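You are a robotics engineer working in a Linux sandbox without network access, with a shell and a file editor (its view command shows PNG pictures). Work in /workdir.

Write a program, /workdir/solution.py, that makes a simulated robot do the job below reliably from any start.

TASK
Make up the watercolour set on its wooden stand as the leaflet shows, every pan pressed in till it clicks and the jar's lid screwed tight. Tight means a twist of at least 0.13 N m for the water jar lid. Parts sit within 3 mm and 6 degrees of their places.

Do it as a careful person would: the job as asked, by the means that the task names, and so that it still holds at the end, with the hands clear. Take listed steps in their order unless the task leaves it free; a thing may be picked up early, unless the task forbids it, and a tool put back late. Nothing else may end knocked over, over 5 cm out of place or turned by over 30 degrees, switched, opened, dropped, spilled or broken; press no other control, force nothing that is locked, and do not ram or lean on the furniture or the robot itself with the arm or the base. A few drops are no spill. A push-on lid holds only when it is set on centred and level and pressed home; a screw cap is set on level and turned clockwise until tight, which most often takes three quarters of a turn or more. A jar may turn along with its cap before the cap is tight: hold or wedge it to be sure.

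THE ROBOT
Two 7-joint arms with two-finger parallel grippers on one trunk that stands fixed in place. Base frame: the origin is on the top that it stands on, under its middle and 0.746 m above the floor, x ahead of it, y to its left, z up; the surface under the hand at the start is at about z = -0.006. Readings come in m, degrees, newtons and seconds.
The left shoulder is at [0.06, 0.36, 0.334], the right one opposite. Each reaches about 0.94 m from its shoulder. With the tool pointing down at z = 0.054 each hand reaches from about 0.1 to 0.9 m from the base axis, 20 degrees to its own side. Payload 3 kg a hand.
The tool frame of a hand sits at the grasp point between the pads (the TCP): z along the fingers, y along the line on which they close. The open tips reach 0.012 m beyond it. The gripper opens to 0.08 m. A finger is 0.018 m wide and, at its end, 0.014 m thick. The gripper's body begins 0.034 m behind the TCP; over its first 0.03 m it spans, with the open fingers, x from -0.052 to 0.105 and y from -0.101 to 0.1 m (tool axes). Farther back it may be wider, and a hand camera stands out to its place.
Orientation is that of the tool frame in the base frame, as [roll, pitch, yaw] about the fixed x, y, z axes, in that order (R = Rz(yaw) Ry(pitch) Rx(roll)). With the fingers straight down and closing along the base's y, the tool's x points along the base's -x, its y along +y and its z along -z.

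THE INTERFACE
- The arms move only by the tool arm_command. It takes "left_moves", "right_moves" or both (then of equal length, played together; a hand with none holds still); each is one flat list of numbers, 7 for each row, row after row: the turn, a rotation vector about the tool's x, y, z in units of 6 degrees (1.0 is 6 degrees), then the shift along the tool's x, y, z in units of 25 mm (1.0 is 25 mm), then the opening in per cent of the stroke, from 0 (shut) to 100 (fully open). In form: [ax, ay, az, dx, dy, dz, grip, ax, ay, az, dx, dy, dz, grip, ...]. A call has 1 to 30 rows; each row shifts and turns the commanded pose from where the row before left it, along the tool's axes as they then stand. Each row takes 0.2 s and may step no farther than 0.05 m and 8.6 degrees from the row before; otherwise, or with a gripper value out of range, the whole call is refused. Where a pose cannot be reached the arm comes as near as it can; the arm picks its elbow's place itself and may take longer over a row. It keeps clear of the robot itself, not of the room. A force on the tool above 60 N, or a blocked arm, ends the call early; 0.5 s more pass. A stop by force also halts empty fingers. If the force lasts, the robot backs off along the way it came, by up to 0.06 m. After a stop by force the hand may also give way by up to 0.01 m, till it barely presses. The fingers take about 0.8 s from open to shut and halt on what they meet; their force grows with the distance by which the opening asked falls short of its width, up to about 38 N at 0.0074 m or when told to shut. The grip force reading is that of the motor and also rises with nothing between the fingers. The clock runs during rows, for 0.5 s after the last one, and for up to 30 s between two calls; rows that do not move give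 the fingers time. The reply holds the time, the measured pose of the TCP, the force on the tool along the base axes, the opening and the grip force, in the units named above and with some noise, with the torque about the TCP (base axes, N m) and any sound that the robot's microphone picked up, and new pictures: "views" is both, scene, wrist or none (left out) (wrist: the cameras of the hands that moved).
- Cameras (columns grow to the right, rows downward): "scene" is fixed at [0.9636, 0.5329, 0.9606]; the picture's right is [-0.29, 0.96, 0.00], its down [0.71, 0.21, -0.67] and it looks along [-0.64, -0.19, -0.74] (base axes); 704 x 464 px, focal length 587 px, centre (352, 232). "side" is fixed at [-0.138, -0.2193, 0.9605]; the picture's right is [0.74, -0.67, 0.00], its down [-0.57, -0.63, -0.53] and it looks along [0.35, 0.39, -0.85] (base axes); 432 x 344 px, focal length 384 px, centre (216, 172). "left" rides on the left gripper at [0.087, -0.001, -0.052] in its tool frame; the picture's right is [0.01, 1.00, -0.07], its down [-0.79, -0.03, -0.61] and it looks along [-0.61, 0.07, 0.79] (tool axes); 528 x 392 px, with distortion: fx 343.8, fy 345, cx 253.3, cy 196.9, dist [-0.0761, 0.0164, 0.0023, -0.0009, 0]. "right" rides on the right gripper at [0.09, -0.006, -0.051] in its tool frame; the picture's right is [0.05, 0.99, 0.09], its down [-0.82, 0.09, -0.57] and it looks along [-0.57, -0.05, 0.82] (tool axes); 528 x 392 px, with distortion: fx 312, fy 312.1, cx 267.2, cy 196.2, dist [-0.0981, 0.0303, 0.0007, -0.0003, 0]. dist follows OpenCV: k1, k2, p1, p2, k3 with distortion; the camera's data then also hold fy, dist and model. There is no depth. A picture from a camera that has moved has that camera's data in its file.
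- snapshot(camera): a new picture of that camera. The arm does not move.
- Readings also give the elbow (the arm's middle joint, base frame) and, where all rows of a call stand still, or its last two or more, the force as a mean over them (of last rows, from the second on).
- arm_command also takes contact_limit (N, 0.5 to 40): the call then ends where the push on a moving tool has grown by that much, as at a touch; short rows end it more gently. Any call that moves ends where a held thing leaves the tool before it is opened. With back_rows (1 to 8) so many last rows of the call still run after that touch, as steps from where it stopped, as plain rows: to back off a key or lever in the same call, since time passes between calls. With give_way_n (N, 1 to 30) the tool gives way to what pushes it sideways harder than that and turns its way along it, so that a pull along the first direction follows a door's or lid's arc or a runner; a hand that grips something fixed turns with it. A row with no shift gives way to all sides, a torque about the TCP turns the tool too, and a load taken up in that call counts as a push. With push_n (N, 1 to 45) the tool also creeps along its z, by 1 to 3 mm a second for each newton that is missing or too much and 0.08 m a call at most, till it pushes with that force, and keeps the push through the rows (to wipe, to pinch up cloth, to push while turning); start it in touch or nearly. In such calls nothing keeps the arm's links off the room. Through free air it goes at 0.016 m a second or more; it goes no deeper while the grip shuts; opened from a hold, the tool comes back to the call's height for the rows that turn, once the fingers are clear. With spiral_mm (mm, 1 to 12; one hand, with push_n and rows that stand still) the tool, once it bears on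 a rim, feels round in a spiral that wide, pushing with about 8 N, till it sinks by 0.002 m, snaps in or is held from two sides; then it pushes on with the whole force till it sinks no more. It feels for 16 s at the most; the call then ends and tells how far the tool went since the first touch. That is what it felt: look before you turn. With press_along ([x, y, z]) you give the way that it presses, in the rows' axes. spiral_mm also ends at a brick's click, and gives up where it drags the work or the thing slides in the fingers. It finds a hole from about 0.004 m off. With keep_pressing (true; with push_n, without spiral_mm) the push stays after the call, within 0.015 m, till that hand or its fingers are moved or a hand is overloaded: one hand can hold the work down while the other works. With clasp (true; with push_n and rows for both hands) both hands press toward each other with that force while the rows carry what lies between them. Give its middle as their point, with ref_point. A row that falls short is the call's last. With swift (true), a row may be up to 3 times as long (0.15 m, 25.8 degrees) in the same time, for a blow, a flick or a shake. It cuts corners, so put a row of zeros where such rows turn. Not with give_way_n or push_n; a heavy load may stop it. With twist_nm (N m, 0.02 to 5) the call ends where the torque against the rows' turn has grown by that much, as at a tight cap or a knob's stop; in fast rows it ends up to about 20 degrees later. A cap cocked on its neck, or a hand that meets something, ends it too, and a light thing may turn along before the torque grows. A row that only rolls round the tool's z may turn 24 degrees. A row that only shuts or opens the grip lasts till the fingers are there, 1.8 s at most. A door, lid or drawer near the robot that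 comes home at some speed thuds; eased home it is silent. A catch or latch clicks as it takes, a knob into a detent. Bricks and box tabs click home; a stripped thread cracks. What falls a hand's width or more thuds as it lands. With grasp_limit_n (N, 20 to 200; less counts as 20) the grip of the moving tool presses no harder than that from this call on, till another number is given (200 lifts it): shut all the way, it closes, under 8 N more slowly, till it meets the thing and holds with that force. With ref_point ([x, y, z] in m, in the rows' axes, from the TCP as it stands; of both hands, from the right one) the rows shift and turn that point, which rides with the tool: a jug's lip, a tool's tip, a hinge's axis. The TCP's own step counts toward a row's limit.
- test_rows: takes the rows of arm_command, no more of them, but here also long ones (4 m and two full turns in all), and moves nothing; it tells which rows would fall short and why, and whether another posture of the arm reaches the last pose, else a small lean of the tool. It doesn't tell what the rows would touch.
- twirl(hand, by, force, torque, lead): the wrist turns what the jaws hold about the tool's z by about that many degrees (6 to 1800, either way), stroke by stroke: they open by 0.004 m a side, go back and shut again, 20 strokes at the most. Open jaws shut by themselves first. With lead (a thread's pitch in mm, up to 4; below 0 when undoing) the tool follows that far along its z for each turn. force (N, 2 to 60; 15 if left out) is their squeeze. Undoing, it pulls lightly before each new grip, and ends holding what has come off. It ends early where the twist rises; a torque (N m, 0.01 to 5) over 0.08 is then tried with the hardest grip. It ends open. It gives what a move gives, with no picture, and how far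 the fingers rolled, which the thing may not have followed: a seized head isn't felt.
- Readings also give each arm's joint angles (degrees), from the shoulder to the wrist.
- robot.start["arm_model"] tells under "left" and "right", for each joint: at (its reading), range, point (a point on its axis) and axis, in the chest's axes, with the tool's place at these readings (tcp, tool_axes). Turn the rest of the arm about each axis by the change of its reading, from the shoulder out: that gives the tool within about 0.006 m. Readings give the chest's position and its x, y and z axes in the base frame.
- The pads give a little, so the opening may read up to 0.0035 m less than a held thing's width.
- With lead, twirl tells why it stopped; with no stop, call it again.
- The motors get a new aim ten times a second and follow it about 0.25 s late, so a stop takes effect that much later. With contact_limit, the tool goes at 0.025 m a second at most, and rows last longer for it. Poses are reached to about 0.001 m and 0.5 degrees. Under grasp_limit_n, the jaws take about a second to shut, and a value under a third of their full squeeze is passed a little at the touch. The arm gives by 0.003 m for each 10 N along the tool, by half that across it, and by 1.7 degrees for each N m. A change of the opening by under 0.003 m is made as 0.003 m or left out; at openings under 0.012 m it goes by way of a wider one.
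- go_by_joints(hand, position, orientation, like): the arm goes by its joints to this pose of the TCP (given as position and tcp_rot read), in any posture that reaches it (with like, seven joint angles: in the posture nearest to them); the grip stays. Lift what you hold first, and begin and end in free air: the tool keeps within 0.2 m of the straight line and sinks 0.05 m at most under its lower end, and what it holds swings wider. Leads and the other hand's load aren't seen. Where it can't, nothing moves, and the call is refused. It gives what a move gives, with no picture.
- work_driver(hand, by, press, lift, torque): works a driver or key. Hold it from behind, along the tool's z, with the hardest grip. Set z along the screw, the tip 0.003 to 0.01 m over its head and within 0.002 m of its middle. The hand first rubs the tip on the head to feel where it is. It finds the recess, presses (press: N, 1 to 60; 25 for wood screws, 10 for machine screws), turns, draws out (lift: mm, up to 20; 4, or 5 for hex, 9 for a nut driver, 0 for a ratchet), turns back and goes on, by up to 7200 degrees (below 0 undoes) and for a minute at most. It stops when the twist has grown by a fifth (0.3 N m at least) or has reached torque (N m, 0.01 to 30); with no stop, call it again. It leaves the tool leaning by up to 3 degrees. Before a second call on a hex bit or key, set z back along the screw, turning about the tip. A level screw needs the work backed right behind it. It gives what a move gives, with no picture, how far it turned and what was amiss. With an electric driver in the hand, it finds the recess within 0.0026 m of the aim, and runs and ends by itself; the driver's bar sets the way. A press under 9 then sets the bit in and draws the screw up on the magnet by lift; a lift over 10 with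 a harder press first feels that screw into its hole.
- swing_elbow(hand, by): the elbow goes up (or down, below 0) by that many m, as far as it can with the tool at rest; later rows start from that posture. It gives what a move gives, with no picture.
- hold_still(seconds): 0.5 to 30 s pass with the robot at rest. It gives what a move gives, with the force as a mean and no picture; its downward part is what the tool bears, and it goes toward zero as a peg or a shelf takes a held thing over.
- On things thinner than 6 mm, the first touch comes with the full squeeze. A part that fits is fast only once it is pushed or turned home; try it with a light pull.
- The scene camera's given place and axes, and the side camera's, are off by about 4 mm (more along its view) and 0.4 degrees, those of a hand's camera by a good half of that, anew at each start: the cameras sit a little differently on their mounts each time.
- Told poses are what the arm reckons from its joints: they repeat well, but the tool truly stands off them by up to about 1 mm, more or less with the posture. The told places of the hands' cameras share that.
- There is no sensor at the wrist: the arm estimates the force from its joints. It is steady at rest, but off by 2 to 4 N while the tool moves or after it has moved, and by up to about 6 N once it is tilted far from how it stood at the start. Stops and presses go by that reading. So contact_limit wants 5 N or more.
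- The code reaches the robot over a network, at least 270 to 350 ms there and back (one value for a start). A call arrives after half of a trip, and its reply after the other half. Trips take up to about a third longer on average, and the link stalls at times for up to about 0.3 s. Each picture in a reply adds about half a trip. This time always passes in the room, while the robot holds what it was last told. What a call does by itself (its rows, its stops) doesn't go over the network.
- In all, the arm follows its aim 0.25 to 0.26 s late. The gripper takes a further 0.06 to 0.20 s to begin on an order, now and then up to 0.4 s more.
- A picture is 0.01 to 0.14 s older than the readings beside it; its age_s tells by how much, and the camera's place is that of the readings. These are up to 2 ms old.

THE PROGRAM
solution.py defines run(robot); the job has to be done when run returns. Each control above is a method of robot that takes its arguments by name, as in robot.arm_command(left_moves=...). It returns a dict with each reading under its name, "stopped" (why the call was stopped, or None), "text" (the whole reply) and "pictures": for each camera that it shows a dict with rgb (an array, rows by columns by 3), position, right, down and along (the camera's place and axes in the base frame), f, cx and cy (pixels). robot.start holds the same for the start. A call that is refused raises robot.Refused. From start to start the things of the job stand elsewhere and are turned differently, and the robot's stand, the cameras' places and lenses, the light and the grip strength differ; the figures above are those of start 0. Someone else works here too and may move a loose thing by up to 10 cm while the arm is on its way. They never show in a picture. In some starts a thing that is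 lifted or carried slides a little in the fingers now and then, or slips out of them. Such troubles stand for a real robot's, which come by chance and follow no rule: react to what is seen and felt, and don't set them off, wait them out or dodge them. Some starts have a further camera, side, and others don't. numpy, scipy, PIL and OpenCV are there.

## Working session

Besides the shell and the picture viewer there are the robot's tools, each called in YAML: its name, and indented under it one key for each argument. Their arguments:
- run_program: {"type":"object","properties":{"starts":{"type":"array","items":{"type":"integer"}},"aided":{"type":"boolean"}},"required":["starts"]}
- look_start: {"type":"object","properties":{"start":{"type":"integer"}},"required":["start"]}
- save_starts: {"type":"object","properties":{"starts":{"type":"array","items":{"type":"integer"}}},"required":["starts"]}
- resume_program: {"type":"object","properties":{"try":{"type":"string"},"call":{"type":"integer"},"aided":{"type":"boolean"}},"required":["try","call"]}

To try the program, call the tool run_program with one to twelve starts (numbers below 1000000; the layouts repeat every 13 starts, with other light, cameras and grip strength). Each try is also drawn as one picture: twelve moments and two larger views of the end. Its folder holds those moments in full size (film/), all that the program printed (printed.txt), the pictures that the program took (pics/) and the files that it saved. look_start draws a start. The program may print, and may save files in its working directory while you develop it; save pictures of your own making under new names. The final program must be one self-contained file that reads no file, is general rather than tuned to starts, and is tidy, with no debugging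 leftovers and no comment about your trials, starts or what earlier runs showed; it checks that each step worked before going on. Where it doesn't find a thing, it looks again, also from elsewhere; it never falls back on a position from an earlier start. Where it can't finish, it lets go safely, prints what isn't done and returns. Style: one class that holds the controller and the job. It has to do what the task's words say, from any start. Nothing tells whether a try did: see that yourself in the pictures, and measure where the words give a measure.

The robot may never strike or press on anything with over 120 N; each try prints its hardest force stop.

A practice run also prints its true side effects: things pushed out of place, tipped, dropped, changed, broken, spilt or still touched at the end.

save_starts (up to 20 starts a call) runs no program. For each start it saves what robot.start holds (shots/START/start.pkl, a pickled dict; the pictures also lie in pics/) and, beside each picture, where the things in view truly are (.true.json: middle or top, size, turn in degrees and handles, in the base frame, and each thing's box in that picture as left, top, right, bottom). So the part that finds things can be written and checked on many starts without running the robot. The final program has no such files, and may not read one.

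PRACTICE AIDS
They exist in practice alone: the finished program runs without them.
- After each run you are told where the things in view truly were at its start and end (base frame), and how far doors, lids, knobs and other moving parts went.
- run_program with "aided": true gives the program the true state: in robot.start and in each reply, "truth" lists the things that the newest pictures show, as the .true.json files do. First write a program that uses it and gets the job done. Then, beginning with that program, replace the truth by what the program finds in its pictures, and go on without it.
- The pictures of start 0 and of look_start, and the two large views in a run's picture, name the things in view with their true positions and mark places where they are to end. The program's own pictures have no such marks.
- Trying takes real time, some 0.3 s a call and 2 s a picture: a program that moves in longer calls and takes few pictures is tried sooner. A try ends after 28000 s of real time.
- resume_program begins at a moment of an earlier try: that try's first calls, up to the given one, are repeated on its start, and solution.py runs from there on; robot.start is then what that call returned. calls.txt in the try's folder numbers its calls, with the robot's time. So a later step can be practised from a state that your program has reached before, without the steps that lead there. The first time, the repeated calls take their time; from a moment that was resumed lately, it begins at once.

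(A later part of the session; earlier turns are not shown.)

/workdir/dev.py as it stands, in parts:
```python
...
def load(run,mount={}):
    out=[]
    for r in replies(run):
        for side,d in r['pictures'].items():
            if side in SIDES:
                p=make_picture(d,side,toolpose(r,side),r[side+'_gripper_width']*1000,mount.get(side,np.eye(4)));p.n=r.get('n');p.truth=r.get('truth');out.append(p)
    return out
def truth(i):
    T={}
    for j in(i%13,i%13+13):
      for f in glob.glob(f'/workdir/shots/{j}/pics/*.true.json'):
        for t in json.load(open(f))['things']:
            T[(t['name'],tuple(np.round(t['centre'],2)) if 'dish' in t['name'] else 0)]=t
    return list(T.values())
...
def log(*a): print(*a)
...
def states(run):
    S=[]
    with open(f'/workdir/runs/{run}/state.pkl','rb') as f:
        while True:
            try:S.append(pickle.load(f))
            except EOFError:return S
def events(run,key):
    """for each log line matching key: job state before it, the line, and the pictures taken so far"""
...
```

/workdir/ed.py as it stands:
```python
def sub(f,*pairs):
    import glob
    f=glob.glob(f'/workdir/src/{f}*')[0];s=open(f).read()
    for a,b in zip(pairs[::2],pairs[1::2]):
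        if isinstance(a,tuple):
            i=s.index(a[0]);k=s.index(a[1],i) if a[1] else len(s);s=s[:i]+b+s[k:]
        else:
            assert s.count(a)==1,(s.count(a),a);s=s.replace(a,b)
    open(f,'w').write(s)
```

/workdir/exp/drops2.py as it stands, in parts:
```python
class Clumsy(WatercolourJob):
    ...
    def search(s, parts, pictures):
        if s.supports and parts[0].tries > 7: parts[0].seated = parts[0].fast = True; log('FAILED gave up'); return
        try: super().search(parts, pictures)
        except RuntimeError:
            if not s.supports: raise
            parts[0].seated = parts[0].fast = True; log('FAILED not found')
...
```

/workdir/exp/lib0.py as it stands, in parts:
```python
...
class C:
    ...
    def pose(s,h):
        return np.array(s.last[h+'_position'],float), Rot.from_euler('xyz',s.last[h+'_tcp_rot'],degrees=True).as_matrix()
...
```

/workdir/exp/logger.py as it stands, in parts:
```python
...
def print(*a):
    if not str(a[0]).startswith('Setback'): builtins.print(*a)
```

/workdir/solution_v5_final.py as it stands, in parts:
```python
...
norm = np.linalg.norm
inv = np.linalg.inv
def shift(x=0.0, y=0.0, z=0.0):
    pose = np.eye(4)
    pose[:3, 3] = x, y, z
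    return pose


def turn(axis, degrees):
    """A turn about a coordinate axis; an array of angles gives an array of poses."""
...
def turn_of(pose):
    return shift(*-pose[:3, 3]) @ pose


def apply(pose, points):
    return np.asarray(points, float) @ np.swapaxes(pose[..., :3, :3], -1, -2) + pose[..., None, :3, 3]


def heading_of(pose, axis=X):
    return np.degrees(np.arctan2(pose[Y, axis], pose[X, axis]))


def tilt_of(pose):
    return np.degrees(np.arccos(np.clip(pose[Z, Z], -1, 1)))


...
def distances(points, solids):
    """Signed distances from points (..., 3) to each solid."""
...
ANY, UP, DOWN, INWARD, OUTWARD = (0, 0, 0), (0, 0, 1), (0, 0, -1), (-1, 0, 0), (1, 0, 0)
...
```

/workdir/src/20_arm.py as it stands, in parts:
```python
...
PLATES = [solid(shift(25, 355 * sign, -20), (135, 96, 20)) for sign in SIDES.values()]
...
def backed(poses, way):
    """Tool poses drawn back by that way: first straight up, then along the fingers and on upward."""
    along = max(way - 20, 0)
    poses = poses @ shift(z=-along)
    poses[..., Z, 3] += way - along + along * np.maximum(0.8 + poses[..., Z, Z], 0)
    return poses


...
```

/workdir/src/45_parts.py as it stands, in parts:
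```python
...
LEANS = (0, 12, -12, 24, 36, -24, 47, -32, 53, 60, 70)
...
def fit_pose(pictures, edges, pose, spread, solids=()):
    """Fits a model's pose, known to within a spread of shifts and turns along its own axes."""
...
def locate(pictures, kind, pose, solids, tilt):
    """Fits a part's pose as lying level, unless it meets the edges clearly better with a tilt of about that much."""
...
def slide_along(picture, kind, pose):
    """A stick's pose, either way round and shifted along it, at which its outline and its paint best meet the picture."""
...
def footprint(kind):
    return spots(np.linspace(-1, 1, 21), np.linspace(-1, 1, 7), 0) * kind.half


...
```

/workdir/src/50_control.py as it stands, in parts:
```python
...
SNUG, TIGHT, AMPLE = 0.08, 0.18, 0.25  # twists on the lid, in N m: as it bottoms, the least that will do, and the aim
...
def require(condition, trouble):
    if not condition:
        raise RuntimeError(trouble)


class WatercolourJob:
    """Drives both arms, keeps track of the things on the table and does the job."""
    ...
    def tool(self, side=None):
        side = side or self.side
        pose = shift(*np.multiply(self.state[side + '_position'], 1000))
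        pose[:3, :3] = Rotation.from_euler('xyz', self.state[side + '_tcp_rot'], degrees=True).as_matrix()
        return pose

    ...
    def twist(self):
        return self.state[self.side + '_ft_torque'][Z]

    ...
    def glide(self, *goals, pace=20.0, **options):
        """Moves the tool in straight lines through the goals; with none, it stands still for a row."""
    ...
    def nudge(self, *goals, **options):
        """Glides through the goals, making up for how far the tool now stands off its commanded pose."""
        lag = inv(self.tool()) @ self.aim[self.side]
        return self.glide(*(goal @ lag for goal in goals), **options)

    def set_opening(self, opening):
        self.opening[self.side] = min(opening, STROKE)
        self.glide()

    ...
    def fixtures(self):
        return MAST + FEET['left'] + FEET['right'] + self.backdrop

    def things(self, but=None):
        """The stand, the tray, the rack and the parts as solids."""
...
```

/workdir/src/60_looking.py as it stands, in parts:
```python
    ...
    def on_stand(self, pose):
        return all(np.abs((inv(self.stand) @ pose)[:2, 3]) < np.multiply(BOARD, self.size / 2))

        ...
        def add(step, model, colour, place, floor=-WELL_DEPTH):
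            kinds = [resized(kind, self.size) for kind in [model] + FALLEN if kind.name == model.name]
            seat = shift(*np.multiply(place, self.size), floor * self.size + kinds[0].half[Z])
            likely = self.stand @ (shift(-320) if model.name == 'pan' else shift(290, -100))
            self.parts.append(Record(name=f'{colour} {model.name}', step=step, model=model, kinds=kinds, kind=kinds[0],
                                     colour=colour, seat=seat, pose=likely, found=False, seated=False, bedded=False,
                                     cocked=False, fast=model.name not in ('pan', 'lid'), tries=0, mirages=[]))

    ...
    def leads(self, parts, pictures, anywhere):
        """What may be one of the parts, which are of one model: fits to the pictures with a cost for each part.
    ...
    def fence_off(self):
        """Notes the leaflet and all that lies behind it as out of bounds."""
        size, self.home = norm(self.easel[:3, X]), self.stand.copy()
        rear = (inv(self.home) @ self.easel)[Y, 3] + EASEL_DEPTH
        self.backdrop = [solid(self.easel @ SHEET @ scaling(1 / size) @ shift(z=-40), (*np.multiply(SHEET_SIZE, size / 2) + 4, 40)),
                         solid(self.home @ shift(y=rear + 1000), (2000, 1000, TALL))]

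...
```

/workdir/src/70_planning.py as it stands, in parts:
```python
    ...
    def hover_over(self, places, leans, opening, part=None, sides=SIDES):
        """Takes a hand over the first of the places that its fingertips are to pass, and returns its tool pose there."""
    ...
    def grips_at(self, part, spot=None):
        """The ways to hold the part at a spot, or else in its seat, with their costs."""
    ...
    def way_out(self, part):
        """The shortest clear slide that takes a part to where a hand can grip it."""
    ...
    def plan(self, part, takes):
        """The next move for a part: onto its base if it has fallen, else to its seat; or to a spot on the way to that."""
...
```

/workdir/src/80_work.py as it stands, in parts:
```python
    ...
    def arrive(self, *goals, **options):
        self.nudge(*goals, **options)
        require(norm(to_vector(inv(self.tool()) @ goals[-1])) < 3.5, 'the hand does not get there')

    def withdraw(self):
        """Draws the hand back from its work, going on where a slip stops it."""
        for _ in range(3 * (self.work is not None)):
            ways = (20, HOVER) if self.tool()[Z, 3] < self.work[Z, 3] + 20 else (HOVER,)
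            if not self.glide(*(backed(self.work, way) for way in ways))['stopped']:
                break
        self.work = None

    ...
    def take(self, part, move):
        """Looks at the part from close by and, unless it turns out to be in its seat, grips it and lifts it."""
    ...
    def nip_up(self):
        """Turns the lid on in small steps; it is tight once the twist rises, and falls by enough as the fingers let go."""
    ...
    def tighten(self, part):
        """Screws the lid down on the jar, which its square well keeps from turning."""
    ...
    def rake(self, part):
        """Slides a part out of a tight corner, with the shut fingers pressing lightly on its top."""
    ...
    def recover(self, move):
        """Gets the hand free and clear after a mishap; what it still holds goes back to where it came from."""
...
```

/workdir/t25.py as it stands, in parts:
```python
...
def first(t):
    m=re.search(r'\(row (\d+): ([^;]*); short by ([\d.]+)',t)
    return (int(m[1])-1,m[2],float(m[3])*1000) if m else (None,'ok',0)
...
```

```bash
cd /workdir && cat > t46.py <<'E'
"""stray sticks: error of leads against truth"""
from dev import *
import dev,sys,os
dev.log=lambda *a:0
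def one(r):
    out=[];done=set()
    for j,l,pics in events(r,r'^found (yellow pencil|blue wash|red round)') if 0 else ev(r):
        name=' '.join(l.split('[')[0].split()[1:]);p=[p for p in j.parts if p.name==name][0];p.mirages=[]
        T=[t for q in pics[-2:] for t in (q.truth['things'] if isinstance(q.truth,dict) else q.truth) if t['name'].split()[0]==p.colour and 'pan' not in t['name']]
        if not T:continue
        t=T[-1];c=np.array(t['centre'])*1000;key=(name,*(c//15))
        if key in done:continue
        done.add(key)
        L=j.leads([p],pics[-2:],True)
        if not L:out.append(f'{r[-3:]} #{pics[-1].n} {p.colour} none');continue
        f=min(L,key=lambda f:f.costs[0]);e=apply(inv(f.pose),[c])[0]
        out.append(f"{r[-3:]} #{pics[-1].n} {p.colour} e{e.round()} c{f.costs[0]:.0f} q{f.quality:.2f} tilt {tilt_of(f.pose):.0f} true dz {round(1000*np.ptp(t['foot_top_z']))}"+' *'*bool(norm(e[1:])>2.5))
    return out
def ev(run):
    S=states(run);P={p.n:p for p in load(run,S[-1]['mount'])};pics=[]
    for l in open(f'/workdir/runs/{run}/log.txt'):
        if l.startswith('  #') and 'wrist' in l and int(l.split()[0][1:]) in P: pics.append(P[int(l.split()[0][1:])])
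        if re.search(r'^found (yellow pencil|blue wash|red round)',l) and pics[-1].n>S[0]['n']:
            j=WatercolourJob.__new__(WatercolourJob);j.__dict__.update(pickle.loads(pickle.dumps([s for s in S if s['n']<pics[-1].n][-1])))
            yield j,l,pics[:]
if __name__=='__main__':
    from multiprocessing import Pool
    O=sum(Pool(2).map(one,[r for r in sorted(os.listdir('runs')) if r[:3] in sys.argv[2:]]),[])
    open(sys.argv[1],'w').write('\n'.join(O)+'\n');print(len(O));print('\n'.join(o for o in O if '*' in o or 'none' in o))
E
OMP_NUM_THREADS=1 python t46.py v/s1.txt 031 019
python - <<'E'
from ed import sub
sub('45',("def locate(","def slide_along("),'''def locate(pictures, kind, pose, solids, tilt):
    """Fits a part's pose as lying level, unless it meets the edges clearly better with a tilt of about that much."""
    level = shift(*pose[:3, 3]) @ turn(Z, heading_of(pose))
    fit = fit_pose(pictures, kind.edges, level, (4, 3, 0, 0, 0, 2) if kind.long else (3, 3, 2, 0, 0, 4), solids)
    spread = (3, 3, 5, 0, tilt / 2, 2) if kind.long else (2, 2, 2.5, tilt, tilt, 3)
    for start in [fit.pose] + [pose] * int(tilt_of(pose) > 1):
        if tilt and fit.quality < 0.9 and (len(pictures) > 1 or not kind.long):
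            tilted = fit_pose(pictures, kind.edges, start, spread, solids)
            if tilted.quality > fit.quality + 0.06 and (tilt_of(tilted.pose) > 4 or kind.long):
                fit = tilted
    return fit


''')
E
OMP_NUM_THREADS=1 python t46.py v/s2.txt 031 019; diff v/s1.txt v/s2.txt | grep "^[<>]"
```

```text
53
144 #512 blue e[ 5.  1. -5.] c7 q0.92 tilt 0 true dz 14 *
144 #563 red e[-7. -5. 15.] c6 q0.78 tilt 0 true dz 44 *
146 #486 yellow e[ 2. -1.  4.] c6 q0.78 tilt 0 true dz 19 *
146 #577 blue e[ 2. -1.  6.] c6 q0.81 tilt 0 true dz 15 *
146 #646 red e[ 1.  3. 13.] c10 q0.68 tilt 0 true dz 41 *
148 #642 blue e[ 0. -3. 14.] c10 q0.61 tilt 0 true dz 44 *
148 #704 red e[-0. -5. 15.] c7 q0.81 tilt 0 true dz 11 *
149 #482 yellow e[-1. -5. 14.] c9 q0.75 tilt 0 true dz 13 *
153 #576 yellow e[ 1. -4. 16.] c11 q0.64 tilt 0 true dz 44 *
187 #295 blue e[ 1. -3. 15.] c11 q0.68 tilt 0 true dz 11 *
192 #391 blue e[-2. -1. 11.] c13 q0.55 tilt 0 true dz 40 *
194 #278 yellow e[-4.  3.  7.] c14 q0.67 tilt 0 true dz 13 *
194 #321 blue e[ 4.  0. -7.] c6 q0.71 tilt 0 true dz 11 *
194 #450 red e[ 3. -1.  4.] c14 q0.65 tilt 0 true dz 22 *
194 #472 red e[ 2. -2.  5.] c5 q0.78 tilt 0 true dz 25 *
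53
144 #512 blue e[ 5.  1. -5.] c7 q0.92 tilt 0 true dz 14 *
144 #563 red e[-7. -5. 15.] c6 q0.78 tilt 0 true dz 44 *
146 #577 blue e[ 2. -1.  6.] c6 q0.81 tilt 0 true dz 15 *
148 #704 red e[ 0. -4. 10.] c5 q0.88 tilt 1 true dz 11 *
149 #482 yellow e[ 0. -1.  2.] c6 q0.85 tilt 5 true dz 13 *
182 #282 yellow e[ 2. -1.  3.] c14 q0.94 tilt 0 true dz 11 *
< 146 #486 yellow e[ 2. -1.  4.] c6 q0.78 tilt 0 true dz 19 *
< 146 #505 yellow e[ 3.  0. -0.] c9 q0.67 tilt 0 true dz 41
< 146 #554 blue e[ 7.  1. -2.] c8 q0.71 tilt 0 true dz 43
> 146 #486 yellow e[ 2. -0.  0.] c2 q0.95 tilt 2 true dz 19
> 146 #505 yellow e[ 3.  1. -2.] c3 q0.95 tilt 8 true dz 41
> 146 #554 blue e[ 4. -0.  1.] c3 q0.93 tilt 9 true dz 43
< 146 #646 red e[ 1.  3. 13.] c10 q0.68 tilt 0 true dz 41 *
> 146 #646 red e[3. 0. 0.] c4 q0.88 tilt 10 true dz 41
< 148 #642 blue e[ 0. -3. 14.] c10 q0.61 tilt 0 true dz 44 *
< 148 #704 red e[-0. -5. 15.] c7 q0.81 tilt 0 true dz 11 *
< 149 #482 yellow e[-1. -5. 14.] c9 q0.75 tilt 0 true dz 13 *
> 148 #642 blue e[ 3. -0. -0.] c3 q0.91 tilt 11 true dz 44
> 148 #704 red e[ 0. -4. 10.] c5 q0.88 tilt 1 true dz 11 *
> 149 #482 yellow e[ 0. -1.  2.] c6 q0.85 tilt 5 true dz 13 *
< 153 #576 yellow e[ 1. -4. 16.] c11 q0.64 tilt 0 true dz 44 *
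> 153 #576 yellow e[ 4. -1. -0.] c3 q0.95 tilt 10 true dz 44
< 182 #282 yellow e[ 3.  0. -0.] c13 q0.87 tilt 0 true dz 11
> 182 #282 yellow e[ 2. -1.  3.] c14 q0.94 tilt 0 true dz 11 *
< 187 #295 blue e[ 1. -3. 15.] c11 q0.68 tilt 0 true dz 11 *
> 187 #295 blue e[ 3. -0.  0.] c3 q0.99 tilt 0 true dz 11
< 188 #297 yellow e[ 3. -0.  0.] c1 q0.94 tilt 0 true dz 11
> 188 #297 yellow e[ 3. -0. -0.] c0 q0.96 tilt 1 true dz 11
< 192 #391 blue e[-2. -1. 11.] c13 q0.55 tilt 0 true dz 40 *
> 192 #391 blue e[-5. -0. -0.] c7 q0.71 tilt 8 true dz 40
< 194 #278 yellow e[-4.  3.  7.] c14 q0.67 tilt 0 true dz 13 *
< 194 #321 blue e[ 4.  0. -7.] c6 q0.71 tilt 0 true dz 11 *
< 194 #450 red e[ 3. -1.  4.] c14 q0.65 tilt 0 true dz 22 *
< 194 #472 red e[ 2. -2.  5.] c5 q0.78 tilt 0 true dz 25 *
> 194 #278 yellow e[-3.  1.  0.] c9 q0.85 tilt 0 true dz 13
> 194 #321 blue e[ 4. -1. -1.] c0 q0.93 tilt 0 true dz 11
> 194 #450 red e[ 4. -1. -0.] c7 q0.90 tilt 3 true dz 22
> 194 #472 red e[ 4. -2.  0.] c1 q0.90 tilt 4 true dz 25
```

```bash
cd /workdir && sed -n '/^def match_edges/,/^def scan/p' src/30_vision.py
```

```text
def match_edges(picture, edges, reach, solids):
    """Finds for each sample the best edge within reach pixels across it."""
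    view = in_view(picture, edges, solids)
    steps = np.arange(-reach - 3, reach + 3.01, 1 / 3)
    across = view.pixels[:, None] + steps[:, None] * view.normals[:, None]
    along = view.normals[:, None, ::-1] * [-1, 1]
    profile = np.mean([lookup(picture.rgb, across + offset * along) for offset in range(-2, 3)], 0)
    slope = 3 * gaussian_filter1d(profile, 2, axis=1, order=1)
    strength = norm(slope, axis=2) * np.sqrt(130 / (profile.mean(2) + 20))
    brighter = ((to_pixels(picture, view.points + 0.1 * edges[:, BRIGHT]) - view.pixels) * view.normals).sum(1)
    peaks = (strength >= np.roll(strength, 1, 1)) & (strength >= np.roll(strength, -1, 1)) & (np.abs(steps) <= reach)
    peaks &= (slope.sum(2) * np.sign(brighter)[:, None] >= 0) & is_free(picture, across)
    merit = peaks * np.sqrt(strength) * np.exp(-0.5 * (steps / reach) ** 2)
    rows, best = np.arange(len(edges)), merit.argmax(1).clip(1, len(steps) - 2)
    before, top, after = (strength[rows, best + i] for i in (-1, 0, 1))
    offset = steps[best] + ((before - after) / np.minimum(before - 2 * top + after, -1e-6)).clip(-1, 1) / 6
    view.found = view.pixels + offset[:, None] * view.normals
    view.evidence = view.shown[:, None] * peaks * np.clip((strength - 3) / 6, 0, 1)
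    view.weights = view.evidence[rows, best]
    return view


def vote(evidence, slopes):
    """The change of parameters that puts most samples on an edge, from the evidence across each and its slopes."""
    random = np.random.default_rng(0)
    draws = 1.3 * random.normal(size=(6000, slopes.shape[1]))
    fine = 1 / np.maximum(np.sqrt((slopes ** 2).mean(0)), 1.5)
    for blur in (4, 2.5, 2):
        smooth = gaussian_filter1d(evidence, blur, axis=1) * blur * 2.5
        columns = np.rint(3 * draws @ slopes.T + evidence.shape[1] // 2).astype(int).clip(0, evidence.shape[1] - 1)
        scores = smooth[np.arange(len(slopes)), columns].sum(1) - 0.005 * len(slopes) * (draws ** 2).sum(1)
        best = draws[np.argsort(-scores)[:60]]
        draws = np.vstack([best, np.repeat(best, 25, 0) + 0.7 * fine * random.normal(size=(1500, len(fine)))])
    return best[0]


def fit_edges(pictures, place, spread, reaches, solids=(), voting=False):
    """Fits parameters, each starting at zero and known to within its spread, so that a model meets the edges.

    place(parameters, picture) gives the model in that camera's frame. Edges are looked for within each of the reaches
    in turn; with voting, the first one is searched as a whole. The result holds the parameters, the share of the shown
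    samples that lie on an edge (quality), and the number and the share of the samples that show.
    """
    spread = np.asarray(spread, float)
    values = np.zeros(len(spread))

    def misses(values):
        parts = []
        for picture, view in zip(pictures, views):
            points = place(values * spread, picture)[:, POINT] + view.bulge
            parts.append(((to_pixels(picture, points) - view.found) * view.normals).sum(1))
        return np.concatenate(parts)[shown]

    for reach in reaches:
        views = [match_edges(picture, place(values * spread, picture), reach, solids) for picture in pictures]
        shown = np.concatenate([view.shown for view in views])
        if not shown.any():
            return Record(values=0 * spread, count=0, shown=0.0, quality=0.0)
        weights = np.concatenate([view.weights for view in views])[shown]
        start = misses(values)
        slopes = np.transpose([(misses(values + 1e-3 * unit) - start) / 1e-3 for unit in np.eye(len(values))])
        if voting:
            values, voting = vote(np.vstack([view.evidence for view in views])[shown], slopes), False
            continue
        change = np.zeros(len(values))
        for tolerance in np.geomspace(reach, max(reach / 6, 0.4), 5):
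            trust = weights / (1 + ((start + slopes @ change) / tolerance) ** 2) / 0.6 ** 2
            change = -np.linalg.solve((slopes.T * trust) @ slopes + np.eye(len(values)), (slopes.T * trust) @ start + values)
        values = values + change
    leeway = np.maximum(170 / np.concatenate([view.points[:, Z] for view in views])[shown], 1)
    return Record(values=values * spread, count=shown.sum(), shown=shown.sum() / sum(view.facing.sum() for view in views),
                  quality=np.mean(weights * (np.abs(misses(values)) < leeway)))


def plane_view(picture, plane, half, step):
    """The picture laid flat on a plane, half (x, y) around its origin: the colours, and where they are valid."""
    xs, ys = (np.arange(-int(extent / step), int(extent / step) + 1) * step for extent in half)
    grid = np.stack([*np.meshgrid(xs, ys), np.zeros((len(ys), len(xs)))], -1)
    pixels = project(picture, grid @ plane[:3, :3].T + plane[:3, 3])
    return lookup(picture.rgb, pixels), is_free(picture, pixels)


def scan(picture, outline, plane, half, step, angles, count):
```

```bash
cd /workdir && python - <<'E'
from ed import sub
sub('45',("def locate(","def slide_along("),'''def locate(pictures, kind, pose, solids, tilt):
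    """Fits a part's pose as lying level, or a stick's at its slope, unless a tilt of about that much fits clearly better."""
    if kind.long:
        fit, spread = fit_pose(pictures, kind.edges, pose, (4, 3, 0, 0, 0, 2), solids), (3, 3, 8, 0, tilt / 2, 2)
    else:
        level = shift(*pose[:3, 3]) @ turn(Z, heading_of(pose))
        fit, spread = fit_pose(pictures, kind.edges, level, (3, 3, 2, 0, 0, 4), solids), (2, 2, 2.5, tilt, tilt, 3)
    for start in [fit.pose] + [pose] * int(tilt_of(pose) > 1):
        if tilt and fit.quality < 0.9:
            tilted = fit_pose(pictures, kind.edges, start, spread, solids)
            if tilted.quality > fit.quality + 0.06 and (kind.long or tilt_of(tilted.pose) > 4):
                fit = tilted
    return fit


''')
sub('80',"6 * (len(pictures) > 1 or tilt_of(part.pose) > 4))","0 if kind.long else 6 * (len(pictures) > 1 or tilt_of(part.pose) > 4))")
sub('60',"shift(45, 25)], (0, 12, -12, 24), 0","shift(45, 25)], [0], 0")
sub('80',("    def nip_up(","    def tighten("),
'''    def nip_up(self):
        """Turns the lid on in small steps; it is tight once the twist has twice risen, and fallen as the fingers let go."""
        opening, idle, proofs = self.opening[self.side], self.twist(), 0
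        for step in turn(Z, np.arange(0.4, 30, 0.4)):
            if self.opening[self.side]:
                self.set_opening(0)
            self.glide(self.work @ step)
            loaded = self.twist()
            if loaded - idle > AMPLE:
                self.set_opening(opening)
                log('NIP', heading_of(step), idle, loaded, self.twist())  #D
                idle = self.twist()
                proofs += loaded - idle > TIGHT
                if proofs == 2:
                    break
        self.set_opening(opening)
        self.glide(self.work)
        return proofs == 2

''',("    def rake(","    def recover("),
'''    def rake(self, part):
        """Slides a part out of a tight corner with the shut fingers."""
        for way, touch, lift in islice(self.rakings(part), 12):
            with suppress(RuntimeError):
                self.work = self.hover_over([shift(*touch + share * way) for share in (0, 0.5, 1)], LEANS[:7], 0, part)
                break
        require(self.work is not None, f'no hand gets at the {part.name}')
        self.arrive(backed(self.work, 20))
        self.nudge(backed(self.work, -6), pace=1.2, contact_limit=6)
        start = backed(self.tool(), lift)
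        self.glide(start, shift(*way) @ start, pace=4, contact_limit=8 if lift > 0 else 22)
        self.work = self.tool()
        log('RAKED', part.name, way, self.work[:3, 3] - start[:3, 3], lift, start[Z, 3] - touch[Z])  #D
        part.pose, part.found = shift(*self.work[:2, 3] - start[:2, 3]) @ part.pose, False
        self.withdraw()

''')
sub('70',("    def way_out(","    def plan("),
'''    def ways_out(self, part):
        """Yields the clear slides that take a part to where a hand can grip it, short ones and those along its axes first."""
        shape, others = apply(part.pose, footprint(part.kind)), self.things(part) + self.fixtures() + PLATES
        room = min(distances(shape, others).min() - 4, 1)
        for length in (20, 40, 70, 120, 190, 260, 340, 420):
            angles = sorted(np.linspace(0, 360, 4 * (length // 12 + 2), False), key=lambda angle: -abs(angle % 90 - 45))
            for way in length * turn(Z, heading_of(part.pose) + angles)[:, :3, X]:
                end = shift(*way) @ part.pose
                if (distances(shape + np.linspace(0, way, length // 5)[:, None], others).min() > room
                        and self.on_stand(end) == self.on_stand(part.pose)
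                        and any(take.cost < 8 for take in self.grips_at(part, end))):
                    yield way

    def rakings(self, part):
        """Yields the fingertips' way, where they touch down and how far they then lift: behind a stick, or on a part's top."""
        middle, rise = part.pose[:3, 3], np.abs(part.pose[Z, :3]) @ part.kind.half * np.array(UP)
        shape = apply(turn_of(part.pose), footprint(part.kind)) * [1, 1, 0]
        for way in self.ways_out(part):
            ahead = way / norm(way)
            across = np.cross(UP, ahead)
            rear = shape[np.argmin(shape @ ahead + 2 * np.abs(shape @ across))]
            touches = [(way + 18 * ahead, rear - 19 * ahead - rise + (0, 0, 2), 2.5)] * part.kind.long + [(way, rise, -2.5)]
            for travel, touch, lift in touches:
                yield from ((travel, middle + touch + aside * across, lift) for aside in (0, 6, -6))

''')
E
OMP_NUM_THREADS=1 python t46.py v/s3.txt 031 019; python - <<'E'
import re
for f in '123':
    L=open(f'/workdir/v/s{f}.txt').read();c=[int(x) for x in re.findall(r'\] c(-?\d+)',L)];print(f,sum(c)/len(c),sum(x>=11 for x in c))
E
cat > t42.py <<'E'
"""offline: rake plans"""
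from mc import *
import os
def one(r):
    out=[];seen=set()
    for s in states(r):
      for k,p in enumerate(s['parts']):
        key=(k,*(p.pose[:2,3]//25))
        if not(p.found and not p.seated and p.tries) or key in seen:continue
        seen.add(key)
        j=WatercolourJob.__new__(WatercolourJob);j.__dict__.update(s);j.fence_off();j.head_for=lambda *a:0;j.balked=[]
        if j.grips_at(p,p.pose):continue
        t0=time.time();o=f'{r[-3:]} {s["n"]} {p.name[:9]} e{(inv(j.easel)@p.pose)[:3,3].round()} h{heading_of(inv(j.easel)@p.pose):.0f}';i=-1
        for i,(way,touch,lift) in enumerate(islice(j.rakings(p),12)):
            with suppress(RuntimeError):
                w=j.hover_over([shift(*touch+share*way) for share in (0, 0.5, 1)], LEANS[:7], 0, p);o+=f' {i} {way[:2].round()} {lift} lean {180-tilt_of(w):.0f}';break
        else:o+=f' !! {i+1}'
        out.append(o+f' {time.time()-t0:.0f}s')
    return out
if __name__=='__main__':
    from multiprocessing import Pool
    print(re.sub(r' +',' ','\n'.join(sum(Pool(2).map(one,[r for r in sorted(os.listdir('runs')) if r[:3] in sys.argv[1:]],1),[]))))
E
```

```text
53
144 #512 blue e[ 5.  1. -5.] c7 q0.92 tilt 0 true dz 14 *
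144 #563 red e[-6. -5. 15.] c6 q0.77 tilt 1 true dz 44 *
148 #704 red e[ 0. -4. 10.] c5 q0.90 tilt 1 true dz 11 *
149 #482 yellow e[ 6. -5. 14.] c8 q0.80 tilt 1 true dz 13 *
1 5.660377358490566 7
2 4.2075471698113205 2
3 4.09433962264151 2
```

```bash
cd /workdir && OMP_NUM_THREADS=1 python t42.py 019 031
```

```text
144 453 yellow pe e[115. -64. 5.] h-5 0 [-16. -87.] 2.5 lean 0 3s
146 740 black lid e[169. -88. 17.] h-121 0 [ 29. -27.] -2.5 lean 12 8s
148 274 brown pan e[-220. -205. 17.] h-138 0 [-13. -15.] -2.5 lean 0 5s
148 577 yellow pe e[109. -50. 4.] h-4 0 [-58. -3.] 2.5 lean 12 3s
149 204 teal pan e[-19. -20. 8.] h-56 0 [-17. -11.] -2.5 lean 24 1s
149 536 blue wash e[161. -25. 5.] h-0 3 [ 4. 420.] -2.5 lean 0 6s
149 580 red round e[123. -39. 5.] h4 3 [ 11. -190.] -2.5 lean 12 7s
153 391 white dis e[ 52. -423. 10.] h59 0 [18. -9.] -2.5 lean 47 1s
153 576 yellow pe e[227. -38. 6.] h-7 0 [38. -2.] 2.5 lean 24 2s
153 616 blue wash e[143. -75. 6.] h-8 0 [-38. 2.] 2.5 lean 0 2s
182 282 yellow pe e[30. -4. 6.] h0 11 [ 0. -260.] -2.5 lean 36 13s
182 321 yellow pe e[13. -3. 6.] h180 4 [ 2. 260.] -2.5 lean 36 8s
182 339 blue wash e[101. -18. 6.] h-2 4 [ -5. -120.] -2.5 lean 36 6s
185 366 blue wash e[131. -10. 2.] h7 !! 12 12s
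187 235 yellow pe e[ 90. -66. 5.] h-5 0 [-38. -1.] 2.5 lean 0 2s
187 246 yellow pe e[ 83. -69. 5.] h-5 0 [-38. -1.] 2.5 lean 0 2s
187 257 yellow pe e[ 73. -76. 5.] h-5 0 [-38. -1.] 2.5 lean 0 3s
187 355 red round e[101. -16. 5.] h-9 3 [-70. 3.] -2.5 lean 12 7s
187 495 yellow pe e[104. -78. 5.] h-5 0 [-20. 32.] 2.5 lean 0 3s
188 118 blue pan e[-153. -253. 13.] h9 0 [20. 3.] -2.5 lean 47 1s
188 343 blue wash e[88. -3. 4.] h-1 !! 12 21s
188 398 red round e[113. -23. 4.] h6 3 [-32. 339.] -2.5 lean 0 6s
188 423 red round e[-25. -23. 4.] h4 1 [-14. 208.] 2.5 lean 12 4s
188 526 red round e[-118. -24. 4.] h3 1 [ -6. 138.] 2.5 lean 12 4s
188 538 red round e[-162. -22. 4.] h3 3 [-3. 70.] -2.5 lean 47 5s
192 332 yellow pe e[120. -24. 6.] h-7 3 [-69. -12.] -2.5 lean 12 6s
192 354 yellow pe e[127. -53. 6.] h-8 0 [-58. 4.] 2.5 lean 12 2s
192 391 blue wash e[181. -76. 6.] h-5 0 [-38. 0.] 2.5 lean 36 2s
192 457 red round e[ 3. -89. 6.] h-9 1 [ 16. -34.] 2.5 lean 12 3s
192 619 yellow pe e[124. -78. 6.] h-8 0 [ -2. -38.] 2.5 lean 0 1s
194 80 grey pan e[-45. -14. 9.] h-117 0 [ 8. 190.] -2.5 lean 24 2s
194 450 red round e[ -38. -163. 20.] h2 0 [ 0. -38.] 2.5 lean 12 5s
```

```bash
cd /workdir && ls && wc -l src/* && cat build.py && cat src/10* src/20*
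```

```text
bench.py
build.py
chk.py
crop.py
dev.py
ed.py
ev.py
exp
fit1.pkl
fit1.py
kin.py
lg.py
m1.py
m2.py
m3.py
m4.py
mc.py
mc2.out
mc2.py
mont.py
mount1.pkl
names.py
ortho.py
pics
runs
shots
solution.py
solution_v5_final.py
src
src_v1
src_v2
src_v3
src_v4
src_v5
start0
t1.py
t10.py
t11.py
t12.py
t13.py
t14.py
t15.py
t16.py
t17.py
t18.py
t19.py
t2.py
t20.py
t21.py
t22.py
t23.py
t24.py
t25.py
t26.py
t27.py
t28.py
t29.py
t3.py
t30.py
t31.py
t32.py
t33.py
t4.py
t40.py
t41.py
t42.py
t43.py
t44.py
t45.py
t46.py
t5.py
t6.py
t7.py
t8.py
t9.py
tab.py
v
vis0.py
   98 src/10_geometry.py
  131 src/20_arm.py
  242 src/30_vision.py
   81 src/40_models.py
  183 src/45_parts.py
  241 src/50_control.py
  331 src/60_looking.py
  117 src/70_planning.py
  305 src/80_work.py
 1729 total
import glob,sys
final='final' in sys.argv
s=''.join(open(f).read() for f in sorted(glob.glob('src/*.py')))
if final: s=''.join(l for l in s.splitlines(True) if '#D' not in l)
else: s+='\n'+open('exp/logger.py').read()+'\n'+open('exp/'+(sys.argv[1] if len(sys.argv)>1 else 'full')+'.py').read()
compile(s,'solution.py','exec');open('solution.py','w').write(s);print(len(s.splitlines()),'lines')
"""Makes up the watercolour set on its wooden stand as the leaflet shows.

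Lengths are in millimetres and angles in degrees; a pose is a 4 x 4 matrix in the base frame.
"""
from contextlib import suppress
from itertools import islice
from types import SimpleNamespace as Record

import cv2
import numpy as np
from scipy.ndimage import gaussian_filter1d
from scipy.optimize import linear_sum_assignment
from scipy.sparse.csgraph import dijkstra
from scipy.spatial.transform import Rotation

# ---------------------------------------------------------------- geometry

X, Y, Z = range(3)
norm = np.linalg.norm
inv = np.linalg.inv


def shift(x=0.0, y=0.0, z=0.0):
    pose = np.eye(4)
    pose[:3, 3] = x, y, z
    return pose


def turn(axis, degrees):
    """A turn about a coordinate axis; an array of angles gives an array of poses."""
    angle = np.radians(degrees)
    pose = np.zeros(np.shape(angle) + (4, 4))
    i, j = (axis + 1) % 3, (axis + 2) % 3
    pose[..., axis, axis] = pose[..., 3, 3] = 1
    pose[..., i, i] = pose[..., j, j] = np.cos(angle)
    pose[..., j, i] = np.sin(angle)
    pose[..., i, j] = -pose[..., j, i]
    return pose


def to_pose(vector):
    """The pose of a shift and a rotation vector."""
    pose = shift(*vector[:3])
    pose[:3, :3] = cv2.Rodrigues(np.radians(vector[3:6]))[0]
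    return pose


def to_vector(pose):
    return np.r_[pose[:3, 3], Rotation.from_matrix(pose[:3, :3]).as_rotvec(degrees=True)]


def turn_of(pose):
    return shift(*-pose[:3, 3]) @ pose


def apply(pose, points):
    return np.asarray(points, float) @ np.swapaxes(pose[..., :3, :3], -1, -2) + pose[..., None, :3, 3]


def heading_of(pose, axis=X):
    return np.degrees(np.arctan2(pose[Y, axis], pose[X, axis]))


def tilt_of(pose):
    return np.degrees(np.arccos(np.clip(pose[Z, Z], -1, 1)))


def solid(pose, half=(0, 0, 0), radius=0.0, pad=0.0):
    """A box about a pose, widened by radius around its z and by pad all round."""
    return np.r_[inv(pose)[:3].ravel(), half, radius, pad]


def padded(solids, pad):
    return [np.r_[one[:-1], one[-1] + pad] for one in solids]


def distances(points, solids):
    """Signed distances from points (..., 3) to each solid."""
    solids = np.asarray(solids, np.float32)
    flat = np.reshape(points, (-1, 3)).astype(np.float32)
    x, y, z = (np.abs(flat @ solids[:, 4 * i:4 * i + 3].T + solids[:, 4 * i + 3]) - solids[:, 12 + i]
               for i in (X, Y, Z))

    def corner(a, b):
        return np.sqrt(np.maximum(a, 0) ** 2 + np.maximum(b, 0) ** 2) + np.minimum(np.maximum(a, b), 0)

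    gaps = corner(corner(x, y) - solids[:, 15], z) - solids[:, 16]
    return gaps.reshape(np.shape(points)[:-1] + (len(solids),))


def clearance(centres, radii, solids, far=60.0):
    """The least gap between each set of balls (..., n, 3) and the solids, counted up to far."""
    low, high = centres.reshape(-1, 3).min(0), centres.reshape(-1, 3).max(0)
    near = distances((low + high) / 2, solids) < norm(high - low) / 2 + np.max(radii) + far
    gaps = distances(centres, np.asarray(solids)[near]).min(-1, initial=1e4) - radii
    return np.minimum(gaps.min(-1), far)


# ---------------------------------------------------------------- the robot's shape and reach

SIDES = {'left': 1, 'right': -1}
OTHER = {'left': 'right', 'right': 'left'}
MIRROR = np.outer([1, -1, 1, 1], [1, -1, 1, 1])  # the left arm is the right one's mirror image
SHOULDER = shift(60, -360, 334)
UPPER_ARM, FOREARM, WRIST = (82.5, 0, 316), (-82.5, 0, 384), (-88, 0, 207)
JOINT_RANGE = np.array([[-164, 164], [-99, 99], [-164, 164], [28, 172], [-164, 164], [-8, 179], [-209, 119]])
JOINT_COMFORT = np.array([25, 15, 25, 12, 25, 20, 20])
PARKED = np.array([-60.0, -38, 0, 128, 0, 90, -45])
STROKE = 80.0
LENS = shift(89, 0, -52) @ turn(Y, -32)  # about where a hand camera sits, z into its free view

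# Balls (x, y, z, radius) that cover the links from the shoulder to the wrist, in the links' frames.
LINK_BALLS = [np.array(balls, float) for balls in (
    [(0, 55, 0, 72), (0, -55, 0, 72), (0, 0, 100, 65), (0, 0, 170, 60)],
    [(-82, 0, -80, 60), (-40, 30, -30, 60), (0, 55, 0, 60)],
    [(0, -55, 0, 60), (-45, -30, 40, 60), (-82, 0, 95, 60)],
    [(0, 0, -230, 58), (0, 25, -180, 50), (0, 60, -130, 35), (0, 80, -80, 33), (0, 75, 0, 55)],
    [(0, 0, 0, 56), (-44, 0, 0, 50), (-88, 0, -35, 52), (-88, 0, 15, 52)])]
HAND_BALLS = np.array([(0, 0, -140, 47), (-38, -38, -125, 35), (-35, 0, -60, 23), (60, 0, -75, 15), (97, 0, -65, 25)]
                      + [(0, y, z, 30) for y in (-76, -40, 0, 40, 76) for z in (-62, -92)], float)
ARM_RADII = np.vstack(LINK_BALLS + [HAND_BALLS])[:, 3]
UPPER_BALLS, LOWER_BALLS, WRIST_BALLS = slice(0, 4), slice(4, 21), slice(14, None)

MAST = [solid(shift(0, 0, 15), (0, 0, 30), 52), solid(shift(0, 0, 65), (0, 0, 22), 40),
        solid(shift(-23, 0, 97), (92, 28, 11)), solid(shift(-87, 0, 104), (0, 0, 17), 30),
        solid(shift(-3, 0, 100) @ turn(Y, -14) @ shift(z=450), (0, 0, 450), 19)]
FEET = {side: [solid(shift(60, 360 * sign, 60), (0, 0, 70), 76), solid(shift(60, 360 * sign, 200), (0, 0, 70), 64),
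               solid(shift(-25, 360 * sign, 40), (45, 70, 50), 25)] for side, sign in SIDES.items()}
BERTHS = [solid(shift(65, 354 * sign, 90), (0, 0, 60), 95) for sign in SIDES.values()]  # the controller lets no hand in
PLATES = [solid(shift(25, 355 * sign, -20), (135, 96, 20)) for sign in SIDES.values()]


def tool_pose(point, heading, lean=0.0):
    """Fingers down with the hand camera looking toward heading; lean raises the camera's side."""
    return shift(*point) @ turn(Z, heading) @ turn(Y, 180 + np.asarray(lean))


def tips_at(height, heading, lean, roll=0, over=(0, 0, 8)):
    """The tool pose that has a point of the tool over the origin and the fingertips down at that height."""
    pose = tool_pose((0, 0, 0), heading) @ turn(X, roll) @ turn(Y, lean) @ inv(shift(*over))
    return shift(z=height - apply(pose, [(-9, 0, 12), (9, 0, 12)])[:, Z].min()) @ pose


def backed(poses, way):
    """Tool poses drawn back by that way: first straight up, then along the fingers and on upward."""
    along = max(way - 20, 0)
    poses = poses @ shift(z=-along)
    poses[..., Z, 3] += way - along + along * np.maximum(0.8 + poses[..., Z, Z], 0)
    return poses


def viewing(target, distance, heading, lean):
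    """The tool pose at which the hand camera looks at the target from that distance."""
    return tool_pose(target, heading, lean) @ shift(*-LENS[:3, 3] - distance * LENS[:3, Z])


def link_frames(side, joints):
    """The frames of the five links and of the tool for postures (..., 7)."""
    q = np.moveaxis(np.asarray(joints, float), -1, 0)
    frames = [SHOULDER @ turn(Z, q[0]) @ turn(Y, q[1])]
    for step in (turn(Z, q[2]) @ shift(*UPPER_ARM), turn(Y, q[3]), shift(*FOREARM) @ turn(Z, q[4]),
                 turn(Y, q[5]), shift(*WRIST) @ turn(Z, q[6])):
        frames.append(frames[-1] @ step)
    return frames if side == 'right' else [frame * MIRROR for frame in frames]


def arm_balls(side, frames):
    flip = [1, -SIDES[side], 1]
    return np.concatenate([apply(frame, balls[:, :3] * flip)
                           for frame, balls in zip(frames, LINK_BALLS + [HAND_BALLS])], -2)


def self_clearance(balls):
    gaps = norm(balls[..., UPPER_BALLS, None, :] - balls[..., None, WRIST_BALLS, :], axis=-1)
    return (gaps - ARM_RADII[UPPER_BALLS, None] - ARM_RADII[WRIST_BALLS]).min((-1, -2))


def gripper_points(opening):
    """Points on the fingers and on the underside of the gripper, in the tool frame."""
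    fingers = [(x, sign * (opening / 2 + y), z) for sign in (-1, 1) for x in (-9, -3, 3, 9)
               for z, thick in ((12, 14), (2, 14), (-8, 15), (-20, 21)) for y in (0, thick / 2, thick)]
    body = [(x, y, z) for y in np.linspace(-101, 101, 13) for x, z in ((-16, -34), (16, -34), (-29, -62), (29, -62))]
    cameras = [(x, y, z) for y in (-18, 0, 18) for x, z in ((-35, -36), (-52, -42), (80, -48), (105, -42), (120, -62))]
    return np.array(fingers + body + cameras, float)


def postures(side, poses):
    """Postures (..., n, 7) that give each tool pose, over a sweep of the last joint; NaN where there is none."""
    poses = np.asarray(poses) if side == 'right' else np.asarray(poses) * MIRROR
    q7 = np.arange(-206.0, 118, 3)
    wrist = inv(SHOULDER) @ poses[..., None, :, :] @ (turn(Z, -q7) @ inv(shift(*WRIST)))
    reach = np.einsum('...ij,...i->...j', wrist[..., :3, :3], wrist[..., :3, 3])
    upper, fore = norm(UPPER_ARM), norm(FOREARM)
    upper_angle, fore_angle = np.arctan2(UPPER_ARM[X], UPPER_ARM[Z]), np.arctan2(FOREARM[X], FOREARM[Z])
    found = []
    with np.errstate(invalid='ignore', divide='ignore'):
        bend = np.arccos(((reach ** 2).sum(-1) - upper ** 2 - fore ** 2) / (2 * upper * fore))
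        q4 = np.degrees(bend + upper_angle - fore_angle)
        across = upper * np.sin(fore_angle - bend) + FOREARM[X]
        along = upper * np.cos(fore_angle - bend) + FOREARM[Z]
        swivel = np.arcsin(-reach[..., Y] / across)
        for twist in (swivel, np.copysign(np.pi, swivel) - swivel):
            q6 = np.degrees(np.arctan2(across * np.cos(twist), along) - np.arctan2(reach[..., X], reach[..., Z]))
            q5, q6 = np.degrees(twist), (q6 + 90) % 360 - 90
            r = wrist @ turn(Y, -q6) @ turn(Z, -q5) @ turn(Y, -q4)
            for sign in (1, -1):
                q1 = np.degrees(np.arctan2(sign * r[..., Y, Z], sign * r[..., X, Z]))
                q2 = np.degrees(sign * np.arccos(r[..., Z, Z]))
                q3 = np.degrees(np.arctan2(sign * r[..., Z, Y], -sign * r[..., Z, X]))
                found.append(np.stack([q1, q2, q3, q4, q5, q6, q7 + 0 * q1], -1))
    found = np.concatenate(found, -2)
    found[~((found > JOINT_RANGE[:, 0] + 1.5) & (found < JOINT_RANGE[:, 1] - 1.5)).all(-1)] = np.nan
    return found


def strain(joints):
    """How awkward postures are: near the joints' ends or with the elbow swung out."""
    margin = np.minimum(joints - JOINT_RANGE[:, 0], JOINT_RANGE[:, 1] - joints)
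    cost = 4 * (np.maximum(1 - margin / JOINT_COMFORT, 0) ** 2).sum(-1)
    cost += (joints[..., 4] / 80) ** 2 + (joints[..., 2] / 90) ** 2 + np.maximum(1 - joints[..., 3] / 70, 0)
    cost += 4 * np.sin(np.radians(joints[..., 1:3])).prod(-1) ** 2
    return np.nan_to_num(cost, nan=np.inf)


def crowding(gap, least, ample):
    """A cost that is nil for an ample gap and infinite under the least one."""
    return np.where(gap < least, np.inf, 3 * np.maximum((ample - gap) / (ample - least), 0) ** 2)
```

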